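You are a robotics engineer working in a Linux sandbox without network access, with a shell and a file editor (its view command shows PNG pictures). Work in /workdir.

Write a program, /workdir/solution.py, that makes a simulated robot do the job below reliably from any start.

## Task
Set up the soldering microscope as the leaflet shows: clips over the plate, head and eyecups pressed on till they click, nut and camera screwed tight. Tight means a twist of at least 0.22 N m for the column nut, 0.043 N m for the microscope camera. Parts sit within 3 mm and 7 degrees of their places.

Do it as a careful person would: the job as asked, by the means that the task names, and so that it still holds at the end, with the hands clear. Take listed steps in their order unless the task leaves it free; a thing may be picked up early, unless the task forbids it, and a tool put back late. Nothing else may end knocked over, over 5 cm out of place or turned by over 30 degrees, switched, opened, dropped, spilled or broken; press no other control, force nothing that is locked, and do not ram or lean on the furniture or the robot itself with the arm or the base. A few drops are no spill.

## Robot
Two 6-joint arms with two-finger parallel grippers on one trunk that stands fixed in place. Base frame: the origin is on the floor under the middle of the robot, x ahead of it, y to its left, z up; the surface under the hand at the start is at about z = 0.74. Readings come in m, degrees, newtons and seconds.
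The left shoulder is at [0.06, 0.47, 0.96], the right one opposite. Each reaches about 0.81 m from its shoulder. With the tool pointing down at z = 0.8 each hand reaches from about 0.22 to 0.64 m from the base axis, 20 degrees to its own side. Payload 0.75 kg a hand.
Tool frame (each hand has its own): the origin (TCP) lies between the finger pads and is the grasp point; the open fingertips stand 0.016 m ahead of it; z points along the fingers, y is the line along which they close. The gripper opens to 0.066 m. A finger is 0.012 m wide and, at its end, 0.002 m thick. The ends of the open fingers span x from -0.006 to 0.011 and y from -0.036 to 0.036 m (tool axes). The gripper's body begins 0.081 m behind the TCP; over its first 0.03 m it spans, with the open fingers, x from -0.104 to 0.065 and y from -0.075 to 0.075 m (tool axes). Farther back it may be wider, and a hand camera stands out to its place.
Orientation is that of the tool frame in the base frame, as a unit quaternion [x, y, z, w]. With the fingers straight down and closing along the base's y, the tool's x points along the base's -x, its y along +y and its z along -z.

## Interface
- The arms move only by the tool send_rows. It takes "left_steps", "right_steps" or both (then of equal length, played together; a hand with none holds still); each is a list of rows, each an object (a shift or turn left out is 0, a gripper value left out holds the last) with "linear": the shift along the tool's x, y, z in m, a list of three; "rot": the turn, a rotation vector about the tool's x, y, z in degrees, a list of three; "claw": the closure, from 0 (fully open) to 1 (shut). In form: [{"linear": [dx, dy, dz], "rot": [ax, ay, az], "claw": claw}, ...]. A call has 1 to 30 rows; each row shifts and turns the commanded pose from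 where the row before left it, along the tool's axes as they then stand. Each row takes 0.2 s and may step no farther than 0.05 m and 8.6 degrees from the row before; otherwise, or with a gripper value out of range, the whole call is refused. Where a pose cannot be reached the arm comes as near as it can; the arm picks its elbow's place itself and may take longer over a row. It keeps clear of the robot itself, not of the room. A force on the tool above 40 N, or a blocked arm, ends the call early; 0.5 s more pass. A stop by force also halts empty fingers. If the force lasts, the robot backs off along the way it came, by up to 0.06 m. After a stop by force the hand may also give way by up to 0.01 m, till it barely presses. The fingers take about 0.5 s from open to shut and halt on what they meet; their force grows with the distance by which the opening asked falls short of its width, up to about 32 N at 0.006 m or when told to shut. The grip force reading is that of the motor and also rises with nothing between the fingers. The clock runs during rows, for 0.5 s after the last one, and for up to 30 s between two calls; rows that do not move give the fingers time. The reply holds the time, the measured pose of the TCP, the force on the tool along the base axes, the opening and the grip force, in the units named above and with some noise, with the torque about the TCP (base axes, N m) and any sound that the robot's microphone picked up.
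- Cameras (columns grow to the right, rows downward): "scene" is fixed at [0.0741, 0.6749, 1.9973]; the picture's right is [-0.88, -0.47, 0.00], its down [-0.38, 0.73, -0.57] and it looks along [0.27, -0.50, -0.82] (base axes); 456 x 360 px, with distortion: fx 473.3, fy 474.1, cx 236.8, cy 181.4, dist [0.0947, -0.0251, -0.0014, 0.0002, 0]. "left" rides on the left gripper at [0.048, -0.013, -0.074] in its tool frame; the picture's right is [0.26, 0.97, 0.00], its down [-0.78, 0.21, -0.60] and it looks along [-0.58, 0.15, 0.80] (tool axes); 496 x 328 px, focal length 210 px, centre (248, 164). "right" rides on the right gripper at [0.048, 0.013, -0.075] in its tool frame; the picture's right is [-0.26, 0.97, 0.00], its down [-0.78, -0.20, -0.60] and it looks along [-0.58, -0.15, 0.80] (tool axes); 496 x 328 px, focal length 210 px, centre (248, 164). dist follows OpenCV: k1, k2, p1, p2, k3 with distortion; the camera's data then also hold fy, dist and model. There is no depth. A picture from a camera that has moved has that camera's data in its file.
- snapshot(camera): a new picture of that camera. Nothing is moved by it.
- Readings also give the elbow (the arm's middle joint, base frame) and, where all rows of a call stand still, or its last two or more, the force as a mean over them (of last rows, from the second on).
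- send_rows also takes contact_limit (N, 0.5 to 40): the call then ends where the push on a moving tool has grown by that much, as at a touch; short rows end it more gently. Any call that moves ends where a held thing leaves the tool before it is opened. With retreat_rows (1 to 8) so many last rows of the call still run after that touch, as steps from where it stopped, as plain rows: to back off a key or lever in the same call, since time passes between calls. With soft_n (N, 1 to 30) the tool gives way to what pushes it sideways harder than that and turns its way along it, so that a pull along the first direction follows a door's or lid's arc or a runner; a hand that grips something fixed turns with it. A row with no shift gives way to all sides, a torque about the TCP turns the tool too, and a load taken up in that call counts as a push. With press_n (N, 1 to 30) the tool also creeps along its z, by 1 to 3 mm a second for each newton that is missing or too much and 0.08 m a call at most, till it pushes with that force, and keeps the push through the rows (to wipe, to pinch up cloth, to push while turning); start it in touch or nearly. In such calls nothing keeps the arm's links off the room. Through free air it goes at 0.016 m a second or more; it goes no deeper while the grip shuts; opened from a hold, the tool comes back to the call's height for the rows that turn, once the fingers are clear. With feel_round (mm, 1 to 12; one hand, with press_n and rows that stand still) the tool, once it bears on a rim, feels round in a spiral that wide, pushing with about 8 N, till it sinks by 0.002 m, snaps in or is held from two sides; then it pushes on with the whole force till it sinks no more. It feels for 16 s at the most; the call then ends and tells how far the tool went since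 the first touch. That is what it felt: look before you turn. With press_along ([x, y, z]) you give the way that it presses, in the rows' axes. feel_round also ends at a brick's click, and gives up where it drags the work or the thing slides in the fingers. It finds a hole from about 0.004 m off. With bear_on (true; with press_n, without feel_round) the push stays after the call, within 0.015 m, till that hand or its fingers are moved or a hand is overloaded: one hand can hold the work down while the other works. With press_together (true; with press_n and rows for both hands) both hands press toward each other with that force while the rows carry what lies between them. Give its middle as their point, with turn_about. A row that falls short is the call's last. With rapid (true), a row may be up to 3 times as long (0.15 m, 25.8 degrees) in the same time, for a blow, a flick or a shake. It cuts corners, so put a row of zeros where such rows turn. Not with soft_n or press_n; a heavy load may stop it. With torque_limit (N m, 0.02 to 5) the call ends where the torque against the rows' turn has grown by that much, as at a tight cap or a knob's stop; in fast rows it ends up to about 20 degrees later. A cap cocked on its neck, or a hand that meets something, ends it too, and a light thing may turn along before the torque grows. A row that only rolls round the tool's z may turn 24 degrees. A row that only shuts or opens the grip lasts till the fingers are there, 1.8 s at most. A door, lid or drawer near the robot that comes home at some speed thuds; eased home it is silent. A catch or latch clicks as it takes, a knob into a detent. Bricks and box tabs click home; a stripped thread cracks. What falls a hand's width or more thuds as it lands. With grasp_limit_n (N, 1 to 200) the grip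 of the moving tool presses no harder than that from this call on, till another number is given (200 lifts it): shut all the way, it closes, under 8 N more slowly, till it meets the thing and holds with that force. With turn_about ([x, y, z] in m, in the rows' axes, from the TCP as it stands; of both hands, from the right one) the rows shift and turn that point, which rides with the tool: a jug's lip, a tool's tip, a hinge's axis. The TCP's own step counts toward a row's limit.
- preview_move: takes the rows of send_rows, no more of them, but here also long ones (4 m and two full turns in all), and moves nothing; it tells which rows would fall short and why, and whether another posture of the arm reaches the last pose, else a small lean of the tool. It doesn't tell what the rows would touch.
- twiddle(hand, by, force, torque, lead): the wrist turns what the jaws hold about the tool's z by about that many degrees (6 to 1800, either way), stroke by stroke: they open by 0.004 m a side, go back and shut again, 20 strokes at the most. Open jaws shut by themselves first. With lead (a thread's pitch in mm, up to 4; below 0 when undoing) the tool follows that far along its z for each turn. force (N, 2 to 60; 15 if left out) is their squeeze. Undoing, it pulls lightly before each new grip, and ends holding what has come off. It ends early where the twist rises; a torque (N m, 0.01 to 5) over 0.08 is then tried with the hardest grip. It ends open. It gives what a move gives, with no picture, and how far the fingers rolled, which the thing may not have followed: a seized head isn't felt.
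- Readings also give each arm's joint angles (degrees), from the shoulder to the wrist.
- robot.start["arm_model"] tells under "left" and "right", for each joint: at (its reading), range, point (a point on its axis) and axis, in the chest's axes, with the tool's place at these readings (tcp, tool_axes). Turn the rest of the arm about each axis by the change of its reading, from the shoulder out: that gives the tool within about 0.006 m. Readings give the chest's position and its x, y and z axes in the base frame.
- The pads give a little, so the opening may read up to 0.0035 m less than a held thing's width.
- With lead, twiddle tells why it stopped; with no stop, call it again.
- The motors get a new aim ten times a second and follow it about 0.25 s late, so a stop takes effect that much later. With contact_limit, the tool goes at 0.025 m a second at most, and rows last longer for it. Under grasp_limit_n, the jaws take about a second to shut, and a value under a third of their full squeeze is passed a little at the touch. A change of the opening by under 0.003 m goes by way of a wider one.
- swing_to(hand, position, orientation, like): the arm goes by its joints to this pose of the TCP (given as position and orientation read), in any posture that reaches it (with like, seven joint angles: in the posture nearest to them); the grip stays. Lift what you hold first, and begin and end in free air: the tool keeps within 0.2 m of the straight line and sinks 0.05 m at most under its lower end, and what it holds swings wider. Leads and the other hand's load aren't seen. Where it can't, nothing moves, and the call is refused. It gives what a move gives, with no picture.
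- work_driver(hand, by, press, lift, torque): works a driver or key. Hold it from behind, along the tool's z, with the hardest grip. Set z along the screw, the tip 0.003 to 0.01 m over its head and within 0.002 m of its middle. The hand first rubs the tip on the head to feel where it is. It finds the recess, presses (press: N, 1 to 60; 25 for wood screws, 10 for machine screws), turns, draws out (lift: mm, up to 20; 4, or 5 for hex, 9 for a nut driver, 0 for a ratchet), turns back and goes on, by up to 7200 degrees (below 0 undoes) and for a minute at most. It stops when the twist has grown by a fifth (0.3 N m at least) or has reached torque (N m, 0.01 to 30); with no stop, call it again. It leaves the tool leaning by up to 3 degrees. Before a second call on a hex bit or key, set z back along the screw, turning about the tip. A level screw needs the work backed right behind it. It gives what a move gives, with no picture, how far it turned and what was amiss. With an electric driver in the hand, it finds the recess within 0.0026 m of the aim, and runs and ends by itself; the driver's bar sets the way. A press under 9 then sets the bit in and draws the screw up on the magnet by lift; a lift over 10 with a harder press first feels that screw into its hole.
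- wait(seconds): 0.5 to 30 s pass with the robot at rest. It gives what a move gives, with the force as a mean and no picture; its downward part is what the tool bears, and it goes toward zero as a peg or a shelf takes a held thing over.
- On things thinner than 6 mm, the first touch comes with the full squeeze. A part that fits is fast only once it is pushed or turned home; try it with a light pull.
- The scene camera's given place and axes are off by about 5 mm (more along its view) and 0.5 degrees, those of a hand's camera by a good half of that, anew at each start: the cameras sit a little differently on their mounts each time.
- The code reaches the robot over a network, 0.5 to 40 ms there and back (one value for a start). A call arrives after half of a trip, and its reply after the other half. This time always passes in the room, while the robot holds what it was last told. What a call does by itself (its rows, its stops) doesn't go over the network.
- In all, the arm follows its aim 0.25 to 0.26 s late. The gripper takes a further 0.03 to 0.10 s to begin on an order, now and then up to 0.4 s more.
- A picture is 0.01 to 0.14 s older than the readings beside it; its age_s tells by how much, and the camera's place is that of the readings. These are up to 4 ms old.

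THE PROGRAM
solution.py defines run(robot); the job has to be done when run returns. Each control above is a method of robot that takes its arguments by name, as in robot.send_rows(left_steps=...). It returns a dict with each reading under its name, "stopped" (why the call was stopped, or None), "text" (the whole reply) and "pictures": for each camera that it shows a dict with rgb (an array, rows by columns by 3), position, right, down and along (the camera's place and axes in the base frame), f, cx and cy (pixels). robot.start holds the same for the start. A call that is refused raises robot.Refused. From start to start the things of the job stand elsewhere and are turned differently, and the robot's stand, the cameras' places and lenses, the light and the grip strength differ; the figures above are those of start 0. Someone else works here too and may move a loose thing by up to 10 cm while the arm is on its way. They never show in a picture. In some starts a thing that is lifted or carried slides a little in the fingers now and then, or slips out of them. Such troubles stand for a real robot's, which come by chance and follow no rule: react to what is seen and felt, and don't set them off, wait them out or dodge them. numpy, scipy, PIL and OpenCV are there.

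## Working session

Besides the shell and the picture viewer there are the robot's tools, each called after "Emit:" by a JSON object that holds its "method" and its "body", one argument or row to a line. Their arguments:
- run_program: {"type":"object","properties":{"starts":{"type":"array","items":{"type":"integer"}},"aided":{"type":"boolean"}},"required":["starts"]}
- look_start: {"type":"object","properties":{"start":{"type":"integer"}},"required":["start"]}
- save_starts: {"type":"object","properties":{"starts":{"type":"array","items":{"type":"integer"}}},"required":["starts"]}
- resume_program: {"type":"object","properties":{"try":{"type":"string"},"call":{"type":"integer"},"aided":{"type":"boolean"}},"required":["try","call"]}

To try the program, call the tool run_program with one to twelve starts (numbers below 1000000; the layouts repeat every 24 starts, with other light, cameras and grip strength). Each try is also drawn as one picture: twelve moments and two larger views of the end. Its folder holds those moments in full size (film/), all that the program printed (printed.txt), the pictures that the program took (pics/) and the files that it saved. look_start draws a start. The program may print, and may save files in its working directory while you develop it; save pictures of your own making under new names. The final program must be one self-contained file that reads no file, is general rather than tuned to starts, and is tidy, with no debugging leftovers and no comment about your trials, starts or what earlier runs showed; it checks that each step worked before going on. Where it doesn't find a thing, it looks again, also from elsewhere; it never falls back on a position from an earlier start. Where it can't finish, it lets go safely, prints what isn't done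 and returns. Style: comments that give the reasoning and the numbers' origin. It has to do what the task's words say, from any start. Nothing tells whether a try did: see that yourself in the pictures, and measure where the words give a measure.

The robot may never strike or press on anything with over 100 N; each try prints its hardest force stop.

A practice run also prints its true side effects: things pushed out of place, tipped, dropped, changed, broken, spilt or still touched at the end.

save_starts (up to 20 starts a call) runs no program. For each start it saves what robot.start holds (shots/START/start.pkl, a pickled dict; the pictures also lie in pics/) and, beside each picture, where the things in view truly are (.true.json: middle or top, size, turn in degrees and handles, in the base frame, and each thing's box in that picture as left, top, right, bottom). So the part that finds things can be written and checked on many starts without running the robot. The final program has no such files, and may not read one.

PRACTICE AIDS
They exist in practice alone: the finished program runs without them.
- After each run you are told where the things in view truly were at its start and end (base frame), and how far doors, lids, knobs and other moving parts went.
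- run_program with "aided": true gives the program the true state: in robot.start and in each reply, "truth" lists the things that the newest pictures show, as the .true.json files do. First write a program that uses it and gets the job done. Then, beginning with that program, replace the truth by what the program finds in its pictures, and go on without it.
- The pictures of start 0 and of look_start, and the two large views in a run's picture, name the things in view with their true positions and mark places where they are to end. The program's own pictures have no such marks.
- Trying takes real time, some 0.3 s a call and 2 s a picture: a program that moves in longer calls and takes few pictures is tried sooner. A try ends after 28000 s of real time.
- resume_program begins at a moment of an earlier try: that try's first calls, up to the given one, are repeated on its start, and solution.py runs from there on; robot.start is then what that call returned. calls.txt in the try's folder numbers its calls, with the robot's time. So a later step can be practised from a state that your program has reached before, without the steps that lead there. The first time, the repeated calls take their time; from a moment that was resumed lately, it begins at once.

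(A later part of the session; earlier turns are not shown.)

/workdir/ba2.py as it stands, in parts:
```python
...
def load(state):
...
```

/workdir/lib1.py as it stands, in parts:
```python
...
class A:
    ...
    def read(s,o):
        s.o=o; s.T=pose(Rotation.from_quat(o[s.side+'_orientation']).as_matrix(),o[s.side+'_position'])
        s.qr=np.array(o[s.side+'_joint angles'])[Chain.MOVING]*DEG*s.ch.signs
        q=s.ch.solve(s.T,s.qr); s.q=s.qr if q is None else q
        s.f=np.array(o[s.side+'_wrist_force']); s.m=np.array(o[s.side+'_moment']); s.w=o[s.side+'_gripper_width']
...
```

```bash
cd /workdir; cat src/c_mesh.py src/d_shapes.py
```

```text
# ---------------------------------------------------------------- shapes

# Colours as the hand cameras show a face that looks up, and a fourth number that is 1
# for bare metal and glass, whose brightness depends on what they mirror.
WHITE, GREY, TABLE_BLUE = (205, 203, 195, 0), (150, 148, 142, 0), (85, 120, 145, 0)
BLACK, HOLE, BROWN, FINGER = (52, 52, 52, 0), (75, 73, 70, 0), (70, 52, 36, 0), (30, 30, 30, 0)
RED, YELLOW, GREEN = (190, 42, 34, 0), (220, 170, 40, 0), (52, 118, 68, 0)
BLUE, NAVY = (48, 108, 168, 0), (42, 92, 175, 0)
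STEEL, GLASS = (170, 168, 165, 1), (62, 66, 72, 1)


class Solid:
    """A skin over a stack of outlines (rings, points, 3), given in mm. The stack runs outward along
    the underside, up the outside and inward over the top; each ring colours the band after it."""

    def __init__(self, rings, colours, is_round=False, at=None):
        at = np.eye(4) if at is None else at
        rings = np.asarray(rings, float) * MM
        m, n = rings.shape[:2]
        index = np.arange(m * n).reshape(m, n)
        beside = np.roll(index, -1, 1)
        self.vertices = apply(at, rings.reshape(-1, 3))
        self.quads = np.stack([index[:-1], beside[:-1], beside[1:], index[1:]], -1).reshape(-1, 4)
        self.colours = np.repeat(np.array(colours[:m - 1], float), n, 0)
        face = index[:-1]
        along = np.stack([index[:-1], index[1:], face, np.roll(face, 1, 1)], -1)
        around = np.stack([index[:-1], beside[:-1], face, np.roll(face, 1, 0)], -1)
        closed = np.allclose(rings[0], rings[-1])
        self.edges = np.vstack([along.reshape(-1, 4), around[0 if closed else 1:].reshape(-1, 4)])
        low, high = rings.min((0, 1)), rings.max((0, 1))
        self.hull = (at @ pose(None, (low + high) / 2), (high - low) / 2, is_round)


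def lathe(profile, at=None, sides=40):
    """A turned solid from (radius, height, colour) rows."""
    a = np.arange(sides) * 2 * np.pi / sides
    return Solid([np.c_[r * np.cos(a), r * np.sin(a), np.full(sides, z)] for r, z, _ in profile],
                 [row[-1] for row in profile], True, at)


def prism(profile, at=None):
    """A solid of rectangular section from (half x, half y, corner radius, height, colour) rows."""
    arc = np.linspace(0, 90, 5) if any(row[2] for row in profile) else np.zeros(1)
    a = (np.arange(4)[:, None] * 90 + arc).ravel() * DEG
    sx, sy = np.repeat([1, -1, -1, 1], len(arc)), np.repeat([1, 1, -1, -1], len(arc))
    return Solid([np.c_[sx * (x - c) + c * np.cos(a), sy * (y - c) + c * np.sin(a), np.full(len(a), z)]
                  for x, y, c, z, _ in profile], [row[-1] for row in profile], False, at)


def at(x=0.0, y=0.0, z=0.0):
    """A shift given in mm."""
    return shift(x * MM, y * MM, z * MM)


def block(x, y, low, high, colour, where=None, corner=0.0, bevel=0.0):
    """A box of half sizes x and y, its upper edges bevelled."""
    top = [(x - bevel, y - bevel, max(corner - bevel, 0), high, colour)] if bevel else []
    return prism([(0, 0, 0, low, colour), (x, y, corner, low, colour), (x, y, corner, high - bevel, colour)]
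                 + top + [(0, 0, 0, high, colour)], where)


def rod(radius, low, high, colour, where=None, bevel=0.0, sides=40):
    top = [(radius - bevel, high, colour)] if bevel else []
    return lathe([(0, low, colour), (radius, low, colour), (radius, high - bevel, colour)]
                 + top + [(0, high, colour)], where, sides)


def tube(inner, outer, low, high, colour, where=None, lead=0.0):
    """A round tube, its bore widened at the top by a lead-in."""
    mouth = [(inner + lead, high, colour)] if lead else []
    return lathe([(inner, low, colour), (outer, low, colour), (outer, high, colour)]
                 + mouth + [(inner, high - lead, colour), (inner, low, colour)], where)


def sleeve(inner, outer, high, colour, corner, bevel, lead, where=None):
    """A square tube with rounded outer edges and a lead-in at both ends."""
    rows = [(inner + lead, 0.1, 0), (outer - bevel, corner - bevel, 0), (outer, corner, bevel),
            (outer, corner, high - bevel), (outer - bevel, corner - bevel, high), (inner + lead, 0.1, high),
            (inner, 0.1, high - lead), (inner, 0.1, lead), (inner + lead, 0.1, 0)]
    return prism([(half, half, c, z, colour) for half, c, z in rows], where)


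class Shape:
    """Several solids as one mesh, with the edges that a picture can show."""

    def __init__(self, *solids):
        first_vertex = np.cumsum([0] + [len(s.vertices) for s in solids])
        first_face = np.cumsum([0] + [len(s.quads) for s in solids])
        self.vertices = np.vstack([s.vertices for s in solids])
        self.quads = np.vstack([s.quads + v for s, v in zip(solids, first_vertex)])
        self.colours = np.vstack([s.colours for s in solids])
        self.hulls = [s.hull for s in solids]
        corners = self.vertices[self.quads]
        doubled = np.cross(corners[:, 2] - corners[:, 0], corners[:, 3] - corners[:, 1])
        self.areas = np.linalg.norm(doubled, axis=1) / 2
        self.normals = doubled / (2 * self.areas[:, None] + 1e-20)
        edges = np.vstack([s.edges + [v, v, f, f] for s, v, f in zip(solids, first_vertex, first_face)])
        # Edges are cut into pieces of 8 mm at most, so that those outside a picture drop out.
        cuts = np.ceil(np.linalg.norm(self.vertices[edges[:, 0]] - self.vertices[edges[:, 1]], axis=1) / (8 * MM))
        owner, count = spread(cuts.astype(int))
        self.edges = edges[owner]
        self.spans = np.c_[count, count + 1] / cuts[owner, None]
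        a, b = self.edges[:, 2], self.edges[:, 3]
        self.sharp = (((self.normals[a] * self.normals[b]).sum(1) < np.cos(32 * DEG))
                      | (self.colours[a] != self.colours[b]).any(1))
        self.middle = (self.vertices.min(0) + self.vertices.max(0)) / 2
        self.radius = np.linalg.norm(self.vertices - self.middle, axis=1).max()
        self.half = self.vertices.max(0) - self.middle

    def surface(self, count):
        """Points spread evenly over the skin, with their faces."""
        rng = np.random.default_rng(0)
        faces = np.searchsorted(np.cumsum(self.areas), (np.arange(count) + 0.5) / count * self.areas.sum())
        c, (u, v) = self.vertices[self.quads[faces]], rng.random((2, count, 1))
        return (c[:, 0] * (1 - u) + c[:, 1] * u) * (1 - v) + (c[:, 3] * (1 - u) + c[:, 2] * u) * v, faces

    def distance(self, points):
        """Distance from points (own axes) to the boxes and cylinders around the solids; below 0 inside."""
        best = np.full(len(points), np.inf)
        for T, half, is_round in self.hulls:
            p = np.abs((points - T[:3, 3]) @ T[:3, :3])
            d = np.c_[np.hypot(p[:, 0], p[:, 1]) - half[0], p[:, 2] - half[2]] if is_round else p - half
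            best = np.minimum(best, np.linalg.norm(np.maximum(d, 0), axis=1) + np.minimum(d.max(1), 0))
        return best


def spread(counts):
    """For items that each repeat so many times: the item and the running number of each repeat."""
    owner = np.repeat(np.arange(len(counts)), counts)
    return owner, np.arange(len(owner)) - np.repeat(np.cumsum(counts) - counts, counts)


class Thing:
    """A shape at a pose."""

    def __init__(self, shape, T, name=""):
        self.shape, self.T, self.name = shape, T, name

    @property
    def middle(self):
        return apply(self.T, self.shape.middle)


    def bounds(self):
        half = np.abs(self.T[:3, :3]) @ self.shape.half
        return self.middle - half, self.middle + half


# The kit, in mm, as measured in close pictures. Each part stands as it will when mounted, x away
# from the robot, its origin on its axis at its lowest point; the stand and the board share theirs.
TABLE = Shape(block(500, 900, -40, -8, TABLE_BLUE))
BOARD = Shape(prism([(0, 0, 0, -8, BROWN), (145, 380, 0, -8, BROWN), (145, 380, 0, 0, GREY), (0, 0, 0, 0, GREY)]))
HOLDERS = Shape(*[tube(12, 15.5, 0, 11.2, BLACK, at(-105, y)) for y in (-150, -215, -280)],
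                tube(18.1, 21.4, 0, 13.2, BLACK, at(90, -160)),
                *[tube(2.8, 6.4, 0, 11.5, BLACK, at(-70, y)) for y in (255, 305)])
STAND = Shape(block(110, 80, 0, 12.7, WHITE, corner=12, bevel=2), block(104.1, 74.1, 10, 19.8, WHITE),
              tube(30.4, 34, 18, 22.2, BLACK, at(-40)),
              *[rod(2.7, 18, 19.85, HOLE, at(-15, y), sides=16) for y in (50, -50)],
              block(20.8, 20.8, 18, 33.3, WHITE, at(65), corner=3, bevel=0.8),
              block(10.9, 10.9, 30, 170, STEEL, at(65), corner=1, bevel=1.5),
              rod(3.8, 165, 184.5, STEEL, at(65), sides=20))
LEAFLET = Shape(block(1, 210, 0, 297, WHITE, turn(EY, 30)))
PLATE = Shape(rod(30, 0, 10, BLUE, bevel=0.6))
CLIP = Shape(lathe([(0, 0, STEEL), (1.5, 0, STEEL), (2.4, 1.2, STEEL), (2.4, 22, STEEL), (0, 22, STEEL)], sides=20),
             rod(6.5, 18.8, 32, STEEL, bevel=1, sides=24), block(21, 3.4, 19.4, 20.2, STEEL, at(21)))
SPACER = Shape(sleeve(11.5, 17, 75, BLACK, 3, 0.5, 1.5))
ARM = Shape(sleeve(11.3, 22.3, 50, WHITE, 3, 0.8, 1.2), block(17.1, 18.9, 0, 43.3, WHITE, at(-38.3), 3, 1.5),
            *[rod(16.4, 19.4, 34.7, BLACK, at(-38, 0, 23.7) @ turn(EX, a), bevel=1) for a in (90, -90)],
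            block(12, 16, 0, 13.35, WHITE, at(-66)), tube(24.2, 33.1, 0, 13.4, WHITE, at(-105), 1.5),
            *[block(4.2, 2.5, 10, 29.3, WHITE, at(-67.6, y)) for y in (7.3, -7.3)])
COLLAR = Shape(sleeve(11.6, 17.1, 12.2, RED, 3.6, 0.8, 1.5))
NUT = Shape(tube(4.2, 18.7, 0, 16.7, BLACK))
LIGHT = Shape(tube(17.9, 23.6, 0, 20, BLACK), tube(17.9, 29.4, 20, 28.8, YELLOW, lead=1.5))
ZOOM = Shape(rod(17, 0, 35, BLACK), rod(28.2, 34.2, 80.4, WHITE, bevel=1), rod(28.5, 51.6, 69.6, BLACK),
             lathe([(0, 78, STEEL), (17.4, 78, STEEL), (17.4, 88.6, STEEL), (16.4, 89.6, STEEL), (12.9, 89.6, GLASS),
                    (0, 89.6, GLASS)]),
             block(8, 3.7, 34.5, 43.2, BLACK, at(32.6)))
EYE_TUBES = [at(-31.8, y, 65.1) @ turn(EY, -30) for y in (31, -31)]          # their mouths
HEAD = Shape(tube(17.8, 26.6, 0, 12, BLACK), block(25.9, 47, 11, 36.4, WHITE, corner=8.3, bevel=1.5),
             tube(12, 14.8, 33, 58.4, STEEL, at(11), 1.4),
             *[solid for T in EYE_TUBES
               for solid in (tube(12, 14.8, -20.8, 0, BLACK, T, 1.2), rod(14.8, -42, -20.8, WHITE, T))])
SHANK = lathe([(0, 0, STEEL), (10.6, 0, STEEL), (11.6, 1, STEEL), (11.6, 22, STEEL), (0, 22, STEEL)])
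EYEPIECE = Shape(SHANK, rod(14.9, 21, 42.9, BLACK, bevel=0.7), rod(12.2, 40, 50, BLACK, bevel=1))
CUP = Shape(lathe([(12.6, 0, GREEN), (15.8, 0, GREEN), (17.8, 15, GREEN), (14.1, 15.7, GREEN), (12.6, 15.7, GREEN),
                   (12.6, 0, GREEN)]))
ADAPTER = Shape(SHANK, rod(14.9, 21, 50.4, NAVY, bevel=0.7),
                lathe([(0, 48, STEEL), (12.1, 48, STEEL), (12.1, 55.6, STEEL), (11.4, 56.3, STEEL), (7.9, 56.3, GLASS),
                       (0, 56.3, GLASS)]))
CAMERA = Shape(tube(12.7, 15.9, 0, 9.7, STEEL), block(19.6, 19.6, 8.8, 41.8, RED, corner=2.9, bevel=0.8))

# The robot's own cross beam with the arms' feet and the camera's mast, in the chest's axes.
TRUNK = Shape(block(120, 610, -190, -125, BLACK, at(50)), rod(30, -125, 1000, BLACK, at(-30), sides=8),
              *[rod(75, -125, 40, BLACK, at(60, y), sides=8) for y in (470, -470)])

# A finger's sections in tool axes, mm: z, least and greatest x, inner and outer y beyond half the opening.
FINGER_SECTIONS = np.array([(-76, -24, 24, 6, 27), (-50, -25, 31, 5.5, 27), (-36, -19.5, 21, 4.6, 23),
                            (16.2, -1.6, 8.5, 0, 1.6)])


def finger_corners(sections, opening, grown=0.0):
    """Both fingers' corners in mm: (finger, section, corner, 3)."""
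    z, x0, x1, y0, y1 = (sections + np.array([0, -1, 1, -1, 1]) * grown).T
    one = np.stack([np.c_[x, y + opening / MM / 2, z] for x, y in ((x1, y1), (x0, y1), (x0, y0), (x1, y0))], 1)
    return np.array([one, one[:, ::-1] * [1, -1, 1]])


def finger_shape(opening):
    """What the fingers hide from the hand's camera, with a small allowance."""
    solids = []
    for rings in finger_corners(FINGER_SECTIONS, opening, 0.7):
        caps = rings[[0, -1]].mean(1, keepdims=True).repeat(4, 1) + [0, 0, 0.7]
        solids.append(Solid(np.concatenate([caps[:1], rings, caps[1:]]), [FINGER] * (len(rings) + 1)))
    return Shape(*solids)


def hand_balls(opening):
    """The gripper as balls (x, y, z, radius) in tool axes, in m."""
    heights = [16.2, 13, 9, 4, -2, -9, -17, -26, -36, -44, -52, -64]
    sections = np.array([[np.interp(z, FINGER_SECTIONS[:, 0], column) for column in FINGER_SECTIONS.T] for z in heights])
    corners = finger_corners(sections, opening)
    fingers = np.concatenate([corners, (corners[:, :, [0, 2]] + corners[:, :, [1, 3]]) / 2], 2).reshape(-1, 3)
    bracket = apply(turn(EY, 25), grid((-14, 0, 14), (-17, 0, 17), (-6, 6))) + [-89, 0, -111]
    groups = [(fingers, 0), (grid((-17, 0, 17), np.linspace(-66, 66, 9), [-86]), 12),
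              (grid([55], (-13, 13), [-80]), 13), (bracket, 10), (grid((-55, -35), [0], [-115]), 20),
              (grid([-8], [0], (-125, -150, -175, -200)), 34)]
    return np.vstack([np.c_[points, np.full(len(points), radius)] for points, radius in groups]) * MM
```

```bash
cd /workdir; cat src/e_vision.py src/f_scene.py; cat tr.py
```

```text
# ---------------------------------------------------------------- fitting shapes to pictures

class View:
    """A picture without distortion and the camera's pose. `near` holds what rides with the
    camera (fingers, a held part), at poses in the camera's axes."""

    def __init__(self, picture):
        self.f = float(picture["f"])
        self.centre = np.array([picture["cx"], picture["cy"]], float) - 0.5   # pixel middles at whole numbers
        rgb = np.ascontiguousarray(picture["rgb"])
        if picture.get("dist") is not None:
            K = np.array([[self.f, 0, self.centre[0]], [0, self.f, self.centre[1]], [0, 0, 1]])
            lens = K.copy()
            lens[1, 1] = picture.get("fy", self.f)
            rgb = cv2.undistort(rgb, lens, np.array(picture["dist"], float), None, K)
        self.rgb = rgb
        self.size = np.array(rgb.shape[1::-1])
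        axes = np.array([picture["right"], picture["down"], picture["along"]], float).T
        self.T = pose(Rotation.from_matrix(axes).as_matrix(), picture["position"])
        self.near, self.prior, self.info = [], self.T.copy(), None

    def smooth(self, sigma):
        return cv2.GaussianBlur(self.rgb.astype(np.float32), (0, 0), sigma)

    def pixels(self, local):
        return local[..., :2] / np.maximum(local[..., 2:], 1e-4) * self.f + self.centre

    def project(self, points):
        return self.pixels(apply(inv(self.T), points))

    def rays(self, uv):
        return np.concatenate([(uv - self.centre) / self.f, np.ones(uv.shape[:-1] + (1,))], -1)

    def inside(self, uv, border=2):
        return ((uv >= border) & (uv <= self.size - 1 - border)).all(-1)

    def placed(self, things):
        """Each thing in sight, with its pose in the camera's axes."""
        back = inv(self.T)
        listed = [(t, back @ t.T) for t in things if t not in self.near] + [(t, t.T) for t in self.near]
        cone = np.arctan(np.linalg.norm(self.size) / 2 / self.f)
        middles = np.array([apply(M, t.shape.middle) for t, M in listed]).reshape(-1, 3)
        off = np.hypot(middles[:, 0], middles[:, 1]) * np.cos(cone) - middles[:, 2] * np.sin(cone)
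        return [pair for pair, o in zip(listed, off) if o < pair[0].shape.radius]


def lookup(image, uv):
    flat = uv.reshape(-1, 2).astype(np.float32)
    width = 1024                                # remap takes no more than 32767 rows or columns
    grid = np.resize(flat, (len(flat) // width + 1, width, 2)) if len(flat) else np.zeros((1, 1, 2), np.float32)
    out = cv2.remap(image, grid, None, cv2.INTER_LINEAR, borderMode=cv2.BORDER_REPLICATE)
    return out.reshape((-1,) + image.shape[2:])[:len(flat)].reshape(uv.shape[:-1] + image.shape[2:])


def shade(colours, upward):
    """The room's light comes from above: sides show about 0.7 of a top's brightness."""
    lit = np.array(colours, float)
    lit[..., :3] *= (0.68 + np.where(upward > 0, 0.32, 0.2) * upward)[..., None]
    return lit


def cast(view, placed, uv):
    """What each pixel should show: depth, shaded colour and the index into `placed` (-1: nothing known)."""
    depth, colour, which = np.full(len(uv), np.inf), np.zeros((len(uv), 4)), np.full(len(uv), -1)
    if not len(uv) or not placed:
        return depth, colour, which
    low, high = uv.min(0), uv.max(0)
    gathered = []
    for k, (thing, M) in enumerate(placed):
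        shape = thing.shape
        middle = apply(M, shape.middle)
        if middle[2] > 1.5 * shape.radius:
            span = 2 * view.f * shape.radius / (middle[2] - shape.radius)
            if (view.pixels(middle) + span < low).any() or (view.pixels(middle) - span > high).any():
                continue
        normals, vertices = shape.normals @ M[:3, :3].T, apply(M, shape.vertices)
        front = (normals * vertices[shape.quads[:, 0]]).sum(1) < 0
        gathered.append((vertices[shape.quads[front]], normals[front], shape.colours[front], np.full(front.sum(), k)))
    if not gathered:
        return depth, colour, which
    corners, normals, colours, owner = (np.concatenate(part) for part in zip(*gathered))
    # Faces and pixels meet in cells of 4 px, so that each face is tried on few pixels only.
    flat = view.pixels(corners)
    first = np.floor((np.maximum(flat.min(1), low) - low) / 4).astype(int)
    last = np.floor((np.minimum(flat.max(1), high) - low) / 4).astype(int)
    cell = ((uv - low) // 4).astype(int)
    columns, rows = cell.max(0) + 1
    key = cell[:, 1] * columns + cell[:, 0]
    order = np.argsort(key)
    starts = np.searchsorted(key[order], np.arange(columns * rows + 1))
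    usable = (last >= first).all(1) & (corners[..., 2].max(1) > 0.005)
    face, row = spread(np.where(usable, last[:, 1] - first[:, 1] + 1, 0))
    begin = starts[(first[face, 1] + row) * columns + first[face, 0]]
    run, step = spread(starts[(first[face, 1] + row) * columns + last[face, 0] + 1] - begin)
    face, pixel = face[run], order[begin[run] + step]
    rays, sides = view.rays(uv), np.cross(corners, np.roll(corners, -1, 1))
    for side in range(4):
        within = np.einsum("ij,ij->i", sides[face, side], rays[pixel]) <= 1e-14
        face, pixel = face[within], pixel[within]
    far = (normals * corners[:, 0]).sum(1)[face] / (np.einsum("ij,ij->i", normals[face], rays[pixel]) - 1e-15)
    order = np.argsort(-far)
    order = order[far[order] > 0]
    face, pixel = face[order], pixel[order]
    depth[pixel], which[pixel] = far[order], owner[face]
    colour[pixel] = shade(colours[face], normals[face] @ view.T[2, :3])
    return depth, colour, which


class Outline:
    """Points on the visible edges of some things, with the step in colour expected across each."""

    def __init__(self, view, things, wanted, spacing=2.5, most=450):
        placed = view.placed(things)
        parts = [(np.zeros((0, 3)), np.zeros((0, 3)), np.zeros(0, int), np.zeros(0, int), np.zeros((0, 3)))]
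        for k, (thing, M) in enumerate(placed):
            if thing in wanted:
                points, tangents, source = self.along_edges(view, thing.shape, M, spacing, most)
                parts.append((points, tangents, np.full(len(points), k), np.full(len(points), wanted.index(thing)), source))
        points, tangents, own, owner, source = (np.concatenate(part) for part in zip(*parts))
        uv = view.pixels(points)
        way = unit(view.pixels(points + 1e-4 * tangents) - uv)
        normal = np.c_[way[:, 1], -way[:, 0]]
        depth, colour, which = cast(view, placed, np.vstack([uv, uv + 1.2 * normal, uv - 1.2 * normal]))
        depth, colour, which = depth.reshape(3, -1), colour.reshape(3, -1, 4), which.reshape(3, -1)
        unknown = (which[1:] < 0).any(0)
        step = (colour[1, :, :3] - colour[2, :, :3]) / (colour[1:, :, :3].mean((0, 2)) + 25)[:, None]
        size = np.linalg.norm(step, axis=1) / np.sqrt(3)
        shiny = colour[1:, :, 3].any(0)
        # Something nearer right beside an edge would be taken for it.
        crowded = ((depth[1:] < points[:, 2] - 12 * MM) & (which[1:] != own)).any(0)
        keep = ((depth[0] > points[:, 2] - 1.5 * MM) & view.inside(uv, 3) & ~crowded & (which[1:] == own).any(0)
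                & ((size > 0.08) | unknown | (shiny & (which[1] != which[2]))))
        self.sure = (~unknown & (size > np.where(shiny, 0.5, 0.25)))[keep]
        self.size = np.where(unknown, 0.3, size)[keep]
        self.points, self.tangents, self.uv, self.normal = points[keep], tangents[keep], uv[keep], normal[keep]
        self.step, self.owner, self.source = unit(step[keep]), owner[keep], source[keep]

    @staticmethod
    def along_edges(view, shape, M, spacing, most):
        vertices = apply(M, shape.vertices)
        front = ((shape.normals @ M[:3, :3].T) * vertices[shape.quads[:, 0]]).sum(1) < 0
        a, b = front[shape.edges[:, 2]], front[shape.edges[:, 3]]
        shown = (a != b) | (shape.sharp & a)
        edges, spans = shape.edges[shown], shape.spans[shown]
        start, way = vertices[edges[:, 0]], vertices[edges[:, 1]] - vertices[edges[:, 0]]
        ends = start[:, None] + way[:, None] * spans[..., None]
        uv = view.pixels(ends)
        length = np.linalg.norm(uv[:, 1] - uv[:, 0], axis=1) * ((ends[..., 2] > 0.015).all(1) & view.inside(uv).any(1))
        total = np.r_[0, np.cumsum(length)]
        marks = np.arange(spacing / 2, total[-1], max(spacing, total[-1] / (3 * most)))
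        piece = np.searchsorted(total, marks) - 1
        u = spans[piece, 0] + (marks - total[piece]) / length[piece] * (spans[piece, 1] - spans[piece, 0])
        return start[piece] + way[piece] * u[:, None], unit(way[piece]), np.c_[edges[piece, :2], u]

    def response(self, change, level):
        """How much a change of colour per pixel (..., points, 3) looks like the expected edge."""
        change = change / (level[..., None] + 25) / np.sqrt(3)
        return np.where(self.sure, (change * self.step).sum(-1), np.linalg.norm(change, axis=-1))

    def search(self, view, reach):
        """The three best edges across each point: their offsets in px and how credible each is."""
        s = np.arange(-reach - 1, reach + 1.1, 0.5)
        line = self.uv + s[:, None, None] * self.normal
        side = np.c_[-self.normal[:, 1], self.normal[:, 0]]
        image = view.smooth(0.6)
        profile = sum(lookup(image, line + k * side) for k in (-1, 0, 1)) / 3
        r = self.response(profile[2:] - profile[:-2], profile[np.abs(s) < 2.1].mean((0, 2)))
        before, here, after = r[:-2], r[1:-1], r[2:]
        # A sharp step spreads over about two pixels; weak ones must still stand out of the grain.
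        full = np.clip(0.3 * self.size, 0.07, 0.25)
        credit = np.clip((here - 0.018) / full, 0, 1.5) * (here >= before) * (here > after)
        credit *= view.inside(line[2:-2], 1)
        offsets = s[2:-2, None] + 0.25 * (after - before) / np.maximum(2 * here - before - after, 1e-6)
        best = np.argsort(-credit, axis=0)[:3]
        credit = np.take_along_axis(credit, best, 0)
        return np.where(credit > 0, np.take_along_axis(offsets, best, 0), 0).T, credit.T

    def slopes(self, view):
        """Pixels across the edge for each metre that a point moves, in the camera's axes."""
        x, y, z = self.points.T
        across = self.normal * view.f / z[:, None]
        return np.c_[across, -(across[:, 0] * x + across[:, 1] * y) / z]


def information(T, shift_mm, turn_deg):
    """Inverse covariance of a pose that is known this well along and about the axes of T."""
    info = np.zeros((6, 6))
    for k, sigma in enumerate((np.ones(3) * shift_mm * MM, np.ones(3) * turn_deg * DEG)):
        info[3 * k:3 * k + 3, 3 * k:3 * k + 3] = T[:3, :3] @ np.diag(sigma ** -2.0) @ T[:3, :3].T
    return info


EDGE_SIGMA = 1.2        # px; well above the scatter of 0.3, since neighbouring points err together


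def fit(views, things, loose, marks=(), reaches=(6, 3, 2)):
    """Moves the things in `loose` (thing: information on its present pose) and each camera that has
    `info` until the edges of `loose` and `marks` lie on the pictures' edges.
    Returns for each of those things the share of its edge points found and their number."""
    wanted = list(loose) + [t for t in marks if t not in loose]
    unknowns = list(loose) + [v for v in views if v.info is not None]
    priors = [(t.T.copy(), loose[t]) for t in loose] + [(v.prior, v.info) for v in unknowns[len(loose):]]
    count = 6 * len(unknowns)
    for reach in reaches:
        blocks = []
        for view in views:
            outline = Outline(view, things, wanted)
            offsets, credit = outline.search(view, reach)
            slopes, J = outline.slopes(view), np.zeros((len(offsets), count))
            for k, thing in enumerate(wanted):
                own, riding = outline.owner == k, thing in view.near
                frame = np.eye(4) if riding else view.T
                g, X = slopes[own] @ frame[:3, :3].T, apply(frame, outline.points[own])
                if thing in loose:
                    J[own, 6 * k:6 * k + 6] = np.c_[g, np.cross(X - thing.T[:3, 3], g)]
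                if view.info is not None and not riding:
                    j = 6 * unknowns.index(view)
                    J[own, j:j + 6] = -np.c_[g, np.cross(X - view.T[:3, 3], g)]
            blocks.append((J, offsets, credit, np.where(outline.sure, 1.0, 0.4), outline.owner))
        J, offsets, credit, trust, owner = (np.concatenate(part) for part in zip(*blocks))
        held, pull, step = np.zeros((count, count)), np.zeros(count), np.zeros(count)
        for k, (unknown, (T, info)) in enumerate(zip(unknowns, priors)):
            held[6 * k:6 * k + 6, 6 * k:6 * k + 6] = info
            pull[6 * k:6 * k + 6] = info @ difference(T, unknown.T)
        # Each point is shared among its candidate edges and "no edge"; the sharing narrows step by step.
        for sigma in np.geomspace(reach / 2, max(0.5, reach / 6), 7) if count else ():
            like = credit * np.exp(-0.5 * ((offsets - (J @ step)[:, None]) / sigma) ** 2)
            total = like.sum(1) + 1e-9
            weight = trust * total / (total + 0.25) / EDGE_SIGMA ** 2
            aim = (like * offsets).sum(1) / total
            step = np.linalg.solve(J.T @ (J * weight[:, None]) + held, J.T @ (weight * aim) + pull)
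        for k, unknown in enumerate(unknowns):
            unknown.T = twist(unknown.T, step[6 * k:6 * k + 6])
    found = (np.minimum(2 * credit, 1) * (np.abs(offsets - (J @ step)[:, None]) < 0.9)).max(1)
    if count:
        spread_of = np.linalg.inv(J.T @ (J * weight[:, None]) + held)
        for k, unknown in enumerate(unknowns):
            unknown.covariance = spread_of[6 * k:6 * k + 6, 6 * k:6 * k + 6]
    return {thing: ((trust * found)[owner == k].sum() / (trust[owner == k].sum() + 3), int((owner == k).sum()))
            for k, thing in enumerate(wanted)}


def edge_scores(view, outline, motions, blur=1.3):
    """How well an outline lies on edges after each of many rigid motions in the camera's axes."""
    image = view.smooth(blur)
    across, down = (cv2.Sobel(image, cv2.CV_32F, 1 - k, k, scale=1 / 8) for k in (0, 1))
    level, trust = image.mean(2), np.where(outline.sure, 1.0, 0.4)
    full = np.clip(0.3 * outline.size, 0.07, 0.25) / blur
    scores = []
    for M in np.array_split(motions, len(motions) * len(trust) // 150000 + 1):
        uv = view.pixels(outline.points @ M[:, :3, :3].transpose(0, 2, 1) + M[:, None, :3, 3])
        change = lookup(across, uv) * outline.normal[:, :1] + lookup(down, uv) * outline.normal[:, 1:]
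        r = np.clip(outline.response(change, lookup(level, uv)) / full, -0.5, 1) * view.inside(uv)
        scores.append(r @ trust / (trust.sum() + 3))
    return np.concatenate(scores)


def aim_camera(view, things, marks, degrees):
    """Turns a camera that may point wrong by this much so that the marks fall on the picture's edges."""
    for span, step, blur in ((degrees, 1.0, 2.5), (1.5, 0.5, 1.5)):
        outline = Outline(view, things, list(marks), spacing=6, most=70)
        line = np.arange(-span, span + 0.01, step)
        turns = np.array(list(itertools.product(line, line, np.arange(-span, span + 0.01, 2 * step)))) * DEG
        motions = np.tile(np.eye(4), (len(turns), 1, 1))
        motions[:, :3, :3] = Rotation.from_rotvec(turns).as_matrix()
        scores = edge_scores(view, outline, motions, blur)
        view.T = view.T @ inv(motions[scores.argmax()])
    return scores.max()



# ---------------------------------------------------------------- what stands where

class Trouble(Exception):
    """A step went wrong; the text says how."""


class Scene:
    """Everything known on the table, and how near the arms come to it."""

    FAR = 30 * MM                               # distances beyond this are of no interest

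    def __init__(self, chest):
        self.trunk = Thing(TRUNK, pose(None, chest), "trunk")
        self.table, self.board, self.holders, self.stand = self.fixed = [
            Thing(shape, np.eye(4), name)
            for shape, name in ((TABLE, "table"), (BOARD, "board"), (HOLDERS, "holders"), (STAND, "stand"))]
        self.marks = self.fixed[1:]
        self.leaflet = None
        self.parts, self.arms = [], []

    def set_board(self, T):
        for thing in self.fixed:
            thing.T = T.copy()

    @property
    def things(self):
        return self.fixed + [self.trunk] + [t for t in [self.leaflet] + self.parts if t is not None]

    def clearance(self, points, radii, skip=()):
        """For sets of balls (sets, balls, 3): each set's least distance from all things but those skipped."""
        flat, radii = points.reshape(-1, 3), np.broadcast_to(radii, points.shape[:2]).ravel()
        gap, lowest = np.full(len(flat), self.FAR), flat[:, 2] - radii - self.FAR
        for thing in self.things:
            if thing in skip:
                continue
            low, high = thing.bounds()
            near = np.flatnonzero(lowest < high[2])
            reach = radii[near] + self.FAR
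            for axis in (1, 0):
                within = (flat[near, axis] > low[axis] - reach) & (flat[near, axis] < high[axis] + reach)
                near, reach = near[within], reach[within]
            if len(near):
                gap[near] = np.minimum(gap[near], thing.shape.distance(apply(inv(thing.T), flat[near])) - radii[near])
        return gap.reshape(points.shape[:2]).min(1)
import json,glob
def truth(s):
    out=[]
    for c in ('scene','left','right'):
        for t in json.load(open(f'shots/{s}/pics/000_{c}.true.json'))['things']:
            if not any(o['name']==t['name'] and o['centre']==t['centre'] for o in out): out.append(t)
    return out
if __name__=='__main__':
    from collections import defaultdict
    D=defaultdict(list)
    for s in range(24):
        for t in truth(s): D[t['name']].append((s,t))
    for n,l in D.items():
        print(n,l[0][1]['size'], set(tuple(t['size']) for s,t in l), set(k for s,t in l for k in t))
        print('   '+' | '.join(f"{s}:{t['centre'][0]:.2f},{t['centre'][1]:.2f},{t['centre'][2]:.3f} y{t.get('yaw'):.0f} t{t.get('tilt')}" for s,t in l))
```

```bash
cd /workdir; cat shots/0/pics/000_scene.true.json | head -80; cat e6.py | head -80; cat lib1.py; cat ba0.py | head -60
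```

```text
{"time_s": 0.0, "things": [{"name": "stage plate", "centre": [0.343, 0.288, 0.751], "size": [0.06, 0.06, 0.01], "yaw": -151.0, "tilt": 13, "foot_top_z": [0.737, 0.766], "box": [207, 293, 229, 316]}, {"name": "stage clip", "centre": [0.363, 0.128, 0.753], "size": [0.013, 0.048, 0.032], "yaw": -27.0, "tilt": 90, "foot_top_z": [0.745, 0.761], "box": [231, 244, 245, 260]}, {"name": "stage clip", "centre": [0.338, 0.194, 0.753], "size": [0.013, 0.048, 0.032], "yaw": 12.0, "tilt": 90, "foot_top_z": [0.745, 0.761], "box": [228, 268, 245, 279]}, {"name": "long spacer", "centre": [0.519, 0.232, 0.785], "size": [0.034, 0.034, 0.075], "yaw": 133.0, "tilt": 0, "foot_top_z": [0.748, 0.823], "box": [164, 242, 181, 267]}, {"name": "focus arm", "centre": [0.494, 0.136, 0.773], "size": [0.07, 0.16, 0.05], "yaw": -90.0, "tilt": 0, "foot_top_z": [0.748, 0.798], "box": [171, 213, 224, 255]}, {"name": "red collar", "centre": [0.325, 0.052, 0.754], "size": [0.034, 0.034, 0.012], "yaw": -173.0, "tilt": 0, "foot_top_z": [0.748, 0.76], "box": [256, 231, 265, 243]}, {"name": "ring light", "centre": [0.438, 0.267, 0.762], "size": [0.059, 0.059, 0.029], "yaw": -145.0, "tilt": 0, "foot_top_z": [0.748, 0.777], "box": [181, 269, 202, 291]}, {"name": "zoom body", "centre": [0.636, -0.149, 0.785], "size": [0.056, 0.069, 0.09], "yaw": -61.0, "tilt": 0, "foot_top_z": [0.74, 0.83], "box": [195, 133, 215, 158]}, {"name": "eyepiece", "centre": [0.414, -0.236, 0.773], "size": [0.03, 0.03, 0.05], "yaw": -5.0, "tilt": 0, "foot_top_z": [0.748, 0.798], "box": [273, 148, 282, 158]}, {"name": "eyepiece", "centre": [0.417, -0.599, 0.755], "size": [0.03, 0.03, 0.05], "yaw": -38.0, "tilt": 90, "foot_top_z": [0.734, 0.776], "box": [315, 84, 326, 93]}, {"name": "camera adapter", "centre": [0.394, -0.298, 0.776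], "size": [0.03, 0.03, 0.056], "yaw": -173.0, "tilt": 0, "foot_top_z": [0.748, 0.804], "box": [286, 135, 296, 151]}, {"name": "column nut", "centre": [0.471, 0.387, 0.748], "size": [0.038, 0.038, 0.017], "yaw": 69.0, "tilt": 0, "foot_top_z": [0.74, 0.757], "box": [151, 307, 166, 323]}, {"name": "microscope head", "centre": [0.54, -0.407, 0.784], "size": [0.094, 0.071, 0.072], "yaw": -126.0, "tilt": 0, "foot_top_z": [0.748, 0.82], "box": [250, 94, 281, 118]}, {"name": "eyecup", "centre": [0.659, -0.234, 0.748], "size": [0.036, 0.034, 0.016], "yaw": 129.0, "tilt": 0, "foot_top_z": [0.74, 0.756], "box": [207, 129, 217, 138]}, {"name": "eyecup", "centre": [0.649, -0.354, 0.748], "size": [0.036, 0.034, 0.016], "yaw": -164.0, "tilt": 0, "foot_top_z": [0.74, 0.756], "box": [226, 107, 236, 117]}, {"name": "microscope camera", "centre": [0.437, -0.412, 0.769], "size": [0.04, 0.04, 0.042], "yaw": 76.0, "tilt": 0, "foot_top_z": [0.748, 0.79], "box": [285, 108, 301, 126]}]}def run(robot):
    L=A(robot,'left'); R=A(robot,'right')
    R.home(); out=[]
    T=moved(DOWN,[0.32,0.3,1.05]); L.go(T)
    t0=time.time()
    o=robot.swing_to(hand='left',position=[0.32,0.3,1.05],orientation=[0,1,0,0]); L.read(o); print(o['text'][:300]); L.C=T
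    rng=np.random.default_rng(0)
    for q0 in ([-25,10,100,0,70,0],[-45,30,65,10,70,40],[-45,42,42,0,70,-30],[-40,48,32,-10,60,0]):
        q0=np.array(q0,float)*DEG; print(L.ch.forward(q0)[:3,3],np.linalg.norm(L.ch.frames(q0)[1][4]-L.ch.shoulder))
        L.goq(q0); 
        for i in range(3): L.read(robot.wait(seconds=0.5)); out.append(('w',L.qc,L.q,L.qr,L.T,L.f,L.m))
        sg=np.array([1,-1,-1,1,1,1])
        amp=np.array([.6,1.6,1.4,1.2,1.2,1.])
        for u in np.r_[np.linspace(0,1,7)[1:],np.linspace(1,-1,17)[1:],np.linspace(-1,1,17)[1:]]:
            L.send([L.ch.forward(q0+sg*amp*u*DEG)]); out.append(('s',L.qc,L.q,L.qr,L.T,L.f,L.m))
        for i in range(3): L.read(robot.wait(seconds=0.5)); out.append(('w',L.qc,L.q,L.qr,L.T,L.f,L.m))
        for k in range(12):
            d=rng.choice([-1,1],6)*DEG*2.0*np.array([1,1,1,1,1,1])*(1,.5,.25)[k%3]
            L.goq(q0-d*np.array([1,1,1,1,1,1])-np.sign(d)*amp*DEG); L.goq(q0,speed=(1,.2)[k%2]); out.append(('r',L.qc,L.q,d,L.T,L.f,L.m))
        print('time',time.time()-t0)
    pickle.dump(out,open('out.pkl','wb'))
import pickle
np.set_printoptions(precision=2,suppress=True,linewidth=200)
DOWN=pose(np.diag([-1.,1,-1]))
LOG=[]
class A:
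    def __init__(s,robot,side):
        s.r=robot; s.side=side; st=robot.start
        s.ch=Chain(st['arm_model'][side],np.round(st['chest position'],2)); s.q=np.array(st[side+'_joint angles'])[Chain.MOVING]*DEG*s.ch.signs
        s.read(st); s.C=s.T.copy(); s.qc=s.q.copy()
    def read(s,o):
        s.o=o; s.T=pose(Rotation.from_quat(o[s.side+'_orientation']).as_matrix(),o[s.side+'_position'])
        s.qr=np.array(o[s.side+'_joint angles'])[Chain.MOVING]*DEG*s.ch.signs
        q=s.ch.solve(s.T,s.qr); s.q=s.qr if q is None else q
        s.f=np.array(o[s.side+'_wrist_force']); s.m=np.array(o[s.side+'_moment']); s.w=o[s.side+'_gripper_width']
    def send(s,Ts,claw=None,still=0,**kw):
        rows=[]
        for T in Ts:
            D=inv(s.C)@T; r={'linear':list(D[:3,3]),'rot':list(rotvec(D[:3,:3])/DEG)}
            if claw is not None: r['claw']=claw
            rows.append(r); s.C=T
        rows+=[{}]*still
        for i in range(0,len(rows),30):
            o=s.r.send_rows(**{s.side+'_steps':rows[i:i+30]},**kw); s.read(o)
            if o['stopped']: print('STOP',o['stopped']); break
        s.qc=s.ch.solve(s.C,s.q)
        LOG.append(dict(side=s.side,C=s.C,qc=s.qc,o={k:v for k,v in o.items() if k!='pictures'},q=s.q,T=s.T))
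        return o
    def goq(s,q,speed=1.0,**kw):
        n=1
        while True:
            Ts=[s.ch.forward(s.qc+(q-s.qc)*i/n) for i in range(n+1)]
            d=np.array([difference(a,b) for a,b in zip(Ts[1:],Ts)])
            if np.linalg.norm(d[:,:3],axis=1).max()<0.04*speed and np.linalg.norm(d[:,3:],axis=1).max()<8*DEG*speed: break
            n+=1
        return s.send(Ts[1:],**kw)
    def go(s,T,**kw):
        q=s.ch.solve(T,s.qc)
        if q is None or s.ch.room(q)<2: print('unreach',T[:3,3]); return None
        return s.goq(q,**kw)
    def line(s,T,step=0.02,**kw):
        d=difference(T,s.C); n=int(max(1,np.ceil(np.linalg.norm(d[:3])/step),np.ceil(np.linalg.norm(d[3:])/(7*DEG))))
        return s.send([twist(s.C,d*(i+1)/n) for i in range(n)],**kw)
    def snap(s,tag=None):
        p=s.r.snapshot(camera=s.side)['pictures'][s.side]
        LOG.append(dict(side=s.side,pic=p,q=s.q,qc=s.qc,T=s.T,f=s.f,m=s.m,w=s.w,tag=tag)); return p
    def home(s):
        s.go(moved(turn(EZ,0)@DOWN,[0.30,0.5*np.sign(s.ch.shoulder[1]),1.08]))
def save(): pickle.dump(LOG,open('log.pkl','wb'))
exec(open('an.py').read())
for f in ('c_mesh','e_vision'): exec(open(f'old/src0/{f}.py').read())
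import shapes_t,os
from tr import truth
D=dict(shapes_t.D)
if os.path.exists('dims.json'): D.update(json.load(open('dims.json')))
def build(D):
    g=dict(globals()); exec(shapes_t.SRC.format(**{k:f'({v})' for k,v in D.items()}),g); return {k:v for k,v in g.items() if isinstance(v,Shape)}
SH=build(D)
def finger(sign,width,grow=1.5):
    rows=[(17,-5,8,0,2),(-10,-13,14,1.5,13),(-38,-25,22,3,24),(-50,-29,31,4,26),(-78,-22,22,5,26)][::-1]
    rings=[]
    for z,x0,x1,y0,y1 in rows:
        y=np.sort(sign*(np.array([y0-grow,y1+grow])+width*500)); x0-=grow;x1+=grow
        rings.append([(x1,y[1],z),(x0,y[1],z),(x0,y[0],z),(x1,y[0],z)])
    rings=np.array(rings); rings=np.concatenate([rings[:1].mean(1,keepdims=True).repeat(4,1),rings,rings[-1:].mean(1,keepdims=True).repeat(4,1)])
    return Solid(rings,[FINGER]*len(rings))
def mkview(e):
    v=View(e['pic']); v.e=e; v.given=v.T.copy(); v.mount=inv(e['T'])@v.T
    v.near=[Thing(Shape(finger(1,e['w']),finger(-1,e['w'])),inv(v.mount),'fingers')]
    return v
def draw(v,things,wanted,s=3,res=True):
    im=cv2.resize((255*(v.rgb[...,::-1]/255.)**.75).astype('u1'),None,fx=s,fy=s,interpolation=cv2.INTER_CUBIC)
    o=Outline(v,things,wanted,spacing=2); off,cr=o.search(v,2); ok=((cr>.2)&(np.abs(off)<.9)).any(1)
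    for p,su,k in zip(o.uv,o.sure,ok): cv2.circle(im,tuple(((p+.5)*s*16-8).astype(int)),16,((0,255,0) if su else (255,255,0)) if k else ((0,0,255) if su else (255,0,255)),-1,cv2.LINE_AA,4)
    return im
NAME={'stage plate':'PLATE','stage clip':'CLIP','long spacer':'SPACER','focus arm':'ARM','red collar':'COLLAR','ring light':'LIGHT','zoom body':'ZOOM','eyepiece':'EYEPIECE','camera adapter':'ADAPTER','column nut':'NUT','microscope head':'HEAD','eyecup':'CUP','microscope camera':'CAMERA'}
```

View /workdir/start0/pics/000_scene.png

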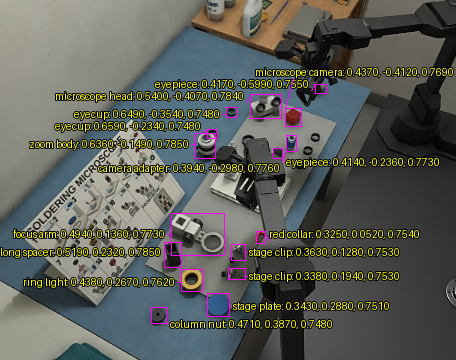

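```bash
cd /workdir; ls -lt v | head -50; ls runs; cat e5.py | head -60; cat an.py; cat views.py | head -30
```

```text
total 16436
-rw-r--r-- 1 agent agent 4428781 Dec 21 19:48 a.png
-rw-r--r-- 1 agent agent     256 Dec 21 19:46 M_right.npy
-rw-r--r-- 1 agent agent  488192 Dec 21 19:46 med_right.npy
-rw-r--r-- 1 agent agent     256 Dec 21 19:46 M_left.npy
-rw-r--r-- 1 agent agent  488192 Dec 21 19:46 med_left.npy
-rw-r--r-- 1 agent agent 2855847 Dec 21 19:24 b.png
-rw-r--r-- 1 agent agent 2803449 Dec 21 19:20 c.png
-rw-r--r-- 1 agent agent 2855416 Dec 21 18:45 m1.png
-rw-r--r-- 1 agent agent 2880011 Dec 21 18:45 m0.png
002_start1
004_start0
005_start0
006_start0
006_start1
006_start2
006_start3
007_start0
008_start0
009_start0
010_start0
def run(robot):
    L=A(robot,'left'); R=A(robot,'right')
    R.home()
    L.go(moved(DOWN,[0.36,0.10,1.02]))
    look=turn(EZ,60)@turn(EY,-75)@DOWN
    R.go(moved(look,[0.27,-0.12,1.10]))
    for yaw,claw in ((0,0),(-30,0),(-75,0),(-120,0),(-120,1),(-30,1),(15,0),(60,0),(105,0)):
        o=L.go(moved(turn(EZ,yaw)@DOWN,[0.36,0.10,1.02]),claw=claw,still=3)
        R.snap(dict(T=L.T,w=L.w,q=L.q))
        if claw: L.snap()
    save()
exec(open('old/src0/a_geom.py').read()); exec(open('old/src0/b_kin.py').read())
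import pickle,sys,json
np.set_printoptions(precision=2,suppress=True,linewidth=200)
def chain(s,side):
    st=pickle.load(open(f'shots/{s%24}/start.pkl','rb')); return Chain(st['arm_model'][side],np.round(st['chest position'],2))
def camT(p): return pose(np.array([p['right'],p['down'],p['along']]).T,p['position'])
def proj(p,X,T=None):
    c=apply(inv(camT(p) if T is None else T),X); return p['cx']+p['f']*c[...,0]/c[...,2],p['cy']+p['f']*c[...,1]/c[...,2]
def ortho(p,o,ex,ey,xr,yr,s=4,T=None,grid=10,gam=0.7):
    a,b=np.meshgrid(np.arange(xr[0],xr[1],1/s),np.arange(yr[0],yr[1],1/s))
    u,v=proj(p,o+(a[...,None]*ex+b[...,None]*ey)*MM,T)
    im=cv2.remap(p['rgb'][...,::-1].copy(),u.astype('f'),v.astype('f'),cv2.INTER_CUBIC); im=(255*(im/255.)**gam).astype('u1')
    if grid:
        ov=im.copy()
        for x in range(int(np.ceil(xr[0]/grid))*grid,xr[1],grid):
            cv2.line(ov,(int((x-xr[0])*s),0),(int((x-xr[0])*s),im.shape[0]),(0,0,255) if x==0 else (255,200,0),1)
            if x%(2*grid)==0: cv2.putText(im,str(x),(int((x-xr[0])*s),12),0,0.45,(0,0,255),1)
        for y in range(int(np.ceil(yr[0]/grid))*grid,yr[1],grid):
            cv2.line(ov,(0,int((y-yr[0])*s)),(im.shape[1],int((y-yr[0])*s)),(0,0,255) if y==0 else (255,200,0),1)
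            if y%(2*grid)==0: cv2.putText(im,str(y),(0,int((y-yr[0])*s)),0,0.45,(0,0,255),1)
        im=cv2.addWeighted(im,0.7,ov,0.3,0)
    return im
# offline planner of safe viewing poses, for measuring parts and arms
exec(open('an.py').read())
from tr import truth
DOWN=pose(np.diag([-1.,1,-1]))
def box_pts(x,y,z,n=3): return np.array(list(itertools.product(np.linspace(*x,n),np.linspace(*y,n),np.linspace(*z,n))))
G=np.vstack([box_pts((-6,11),(-36,36),(0,16)),box_pts((-28,28),(-60,60),(-78,-35)),box_pts((-35,35),(-78,78),(-110,-78),5),box_pts((45,68),(-25,25),(-95,-70)),box_pts((-125,-45),(-28,28),(-140,-85),4),box_pts((-45,35),(-35,35),(-230,-110),4)])*MM
STAND={0:(.442,-.099),1:(.342,.051),2:(.392,.001)}
def stand_of(s):
    t=[t for t in truth(s) if t['name']=='focus arm'][0]
    return {5:(.442,-.049),20:(.392,-.199)}.get(s,(t['centre'][0]-.052,t['centre'][1]-.236))
def clearance(s,ch,q,TR):
    T,pts,_=ch.frames(q); P=apply(T,G); fore=pts[2]+(pts[4]-pts[2])*np.linspace(0,1,8)[:,None]
    P=np.vstack([P,fore]); r=np.r_[np.zeros(len(G)),np.full(8,.035)]
    d=P[:,2]-.765
    sx,sy=stand_of(s)
    d=np.minimum(d,np.maximum(np.hypot(P[:,0]-sx-.07,P[:,1]-sy)-.035,P[:,2]-.935))
    d=np.minimum(d,np.maximum(np.hypot(P[:,0]-sx,P[:,1]-sy)-.13,P[:,2]-.775))
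    for t in TR:
        if 'stand' in t['name'] or 'board' in t['name']: continue
        c=t['centre']; d=np.minimum(d,np.maximum(np.hypot(P[:,0]-c[0],P[:,1]-c[1])-max(t['size'])*.6,P[:,2]-t['foot_top_z'][1]))
    d=np.minimum(d,np.maximum.reduce([-.87*(P[:,0]-.58)+.5*(P[:,2]-.74),sy+.08-P[:,1],P[:,2]-1.02]))
    return (d-r).min()
def candidates(s,side,X,dist,rng,n=600,tilt=55,off=(.012,0,0)):
    ch=chain(s,side); TR=truth(s); out=[]
    for i in range(n):
        az=rng.uniform(0,360); t=rng.uniform(0,tilt); T=turn(EZ,az)@turn(EY,-t)@DOWN@turn(EZ,rng.choice([0,0,0,180,90,-90])+rng.uniform(-20,20))
        for extra in (0,.012,.025,.04):
            T[:3,3]=X-T[:3,:3]@(np.array(off)+[0,0,dist+extra])
            q=ch.solve_all(T)[0]
            if ch.room(q)<6 or q[4]<15*DEG or abs(q[3])>80*DEG: continue
```

```bash
cd /workdir; exec 2>&1; cat > t14.py <<'E'
exec(open('an.py').read())
L=pickle.load(open('runs/009_start0/log.pkl','rb'))
P=[e for e in L if 'pic' in e]
print(len(P)); print([ (i,e['side'][0],e['tag']) for i,e in enumerate(P)][:130])
E
python t14.py | cut -c1-3000; ls runs/004_start0/pics | head -30; ls runs/006_start1/pics | head -40
```

```text
121
[(0, 'l', 'stage plate'), (1, 'l', 'stage plate'), (2, 'l', 'stage plate'), (3, 'l', 'stage plate'), (4, 'l', 'stage plate'), (5, 'l', 'stage clip'), (6, 'l', 'stage clip'), (7, 'l', 'stage clip'), (8, 'l', 'stage clip'), (9, 'l', 'stage clip'), (10, 'l', 'stage clip2'), (11, 'l', 'stage clip2'), (12, 'l', 'stage clip2'), (13, 'l', 'stage clip2'), (14, 'l', 'stage clip2'), (15, 'l', 'long spacer'), (16, 'l', 'long spacer'), (17, 'l', 'long spacer'), (18, 'l', 'long spacer'), (19, 'l', 'long spacer'), (20, 'l', 'focus arm'), (21, 'l', 'focus arm'), (22, 'l', 'focus arm'), (23, 'l', 'focus arm'), (24, 'l', 'focus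 arm'), (25, 'l', 'red collar'), (26, 'l', 'red collar'), (27, 'l', 'red collar'), (28, 'l', 'red collar'), (29, 'l', 'red collar'), (30, 'l', 'ring light'), (31, 'l', 'ring light'), (32, 'l', 'ring light'), (33, 'l', 'ring light'), (34, 'l', 'ring light'), (35, 'l', 'column nut'), (36, 'l', 'column nut'), (37, 'l', 'column nut'), (38, 'l', 'column nut'), (39, 'l', 'column nut'), (40, 'l', 'stand'), (41, 'l', 'stand'), (42, 'l', 'stand'), (43, 'l', 'stand'), (44, 'l', 'stand'), (45, 'l', 'stand'), (46, 'l', 'stand'), (47, 'l', 'stand'), (48, 'l', 'stand'), (49, 'l', 'stand'), (50, 'l', 'stand'), (51, 'l', 'stand'), (52, 'l', 'stand'), (53, 'l', 'stand'), (54, 'l', 'stand'), (55, 'l', 'stand'), (56, 'l', 'stand'), (57, 'l', 'stand'), (58, 'l', 'stand'), (59, 'r', 'zoom body'), (60, 'r', 'zoom body'), (61, 'r', 'zoom body'), (62, 'r', 'zoom body'), (63, 'r', 'zoom body'), (64, 'r', 'eyepiece'), (65, 'r', 'eyepiece'), (66, 'r', 'eyepiece'), (67, 'r', 'eyepiece'), (68, 'r', 'eyepiece'), (69, 'r', 'eyepiece2'), (70, 'r', 'eyepiece2'), (71, 'r', 'eyepiece2'), (72, 'r', 'eyepiece2'), (73, 'r', 'eyepiece2'), (74, 'r', 'camera adapter'), (75, 'r', 'camera adapter'), (76, 'r', 'camera adapter'), (77, 'r', 'camera adapter'), (78, 'r', 'camera adapter'), (79, 'r', 'microscope head'), (80, 'r', 'microscope head'), (81, 'r', 'microscope head'), (82, 'r', 'microscope head'), (83, 'r', 'microscope head'), (84, 'r', 'eyecup'), (85, 'r', 'eyecup'), (86, 'r', 'eyecup'), (87, 'r', 'eyecup'), (88, 'r', 'eyecup'), (89, 'r', 'eyecup2'), (90, 'r', 'eyecup2'), (91, 'r', 'eyecup2'), (92, 'r', 'eyecup2'), (93, 'r', 'eyecup2'), (94, 'r', 'microscope camera'), (95, 'r', 'microscope camera'), (96, 'r', 'microscope camera'), (97, 'r', 'microscope camera'), (98, 'r', 'microscope camera'), (99, 'r', 'stand'),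 (100, 'r', 'stand'), (101, 'r', 'stand'), (102, 'r', 'stand'), (103, 'r', 'stand'), (104, 'r', 'stand'), (105, 'r', 'stand'), (106, 'r', 'stand'), (107, 'r', 'stand'), (108, 'r', 'stand'), (109, 'r', 'stand'), (110, 'r', 'stand'), (111, 'r', 'stand'), (112, 'r', 'stand'), (113, 'r', 'stand'), (114, 'r', 'stand'), (115, 'r', 'stand'), (116, 'r', 'stand'), (117, 'r', 'stand'), (118, 'r', 'stand'), (119, 'r', 'stand'), (120, 'r', 'stand')]
000_left.json
000_left.png
000_right.json
000_right.png
000_scene.json
000_scene.png
003_left.json
003_left.png
007_left.json
007_left.png
009_left.json
009_left.png
011_left.json
011_left.png
013_left.json
013_left.png
016_left.json
016_left.png
018_left.json
018_left.png
020_left.json
020_left.png
022_left.json
022_left.png
024_left.json
024_left.png
027_left.json
027_left.png
029_left.json
029_left.png
000_left.json
000_left.png
000_right.json
000_right.png
000_scene.json
000_scene.png
```

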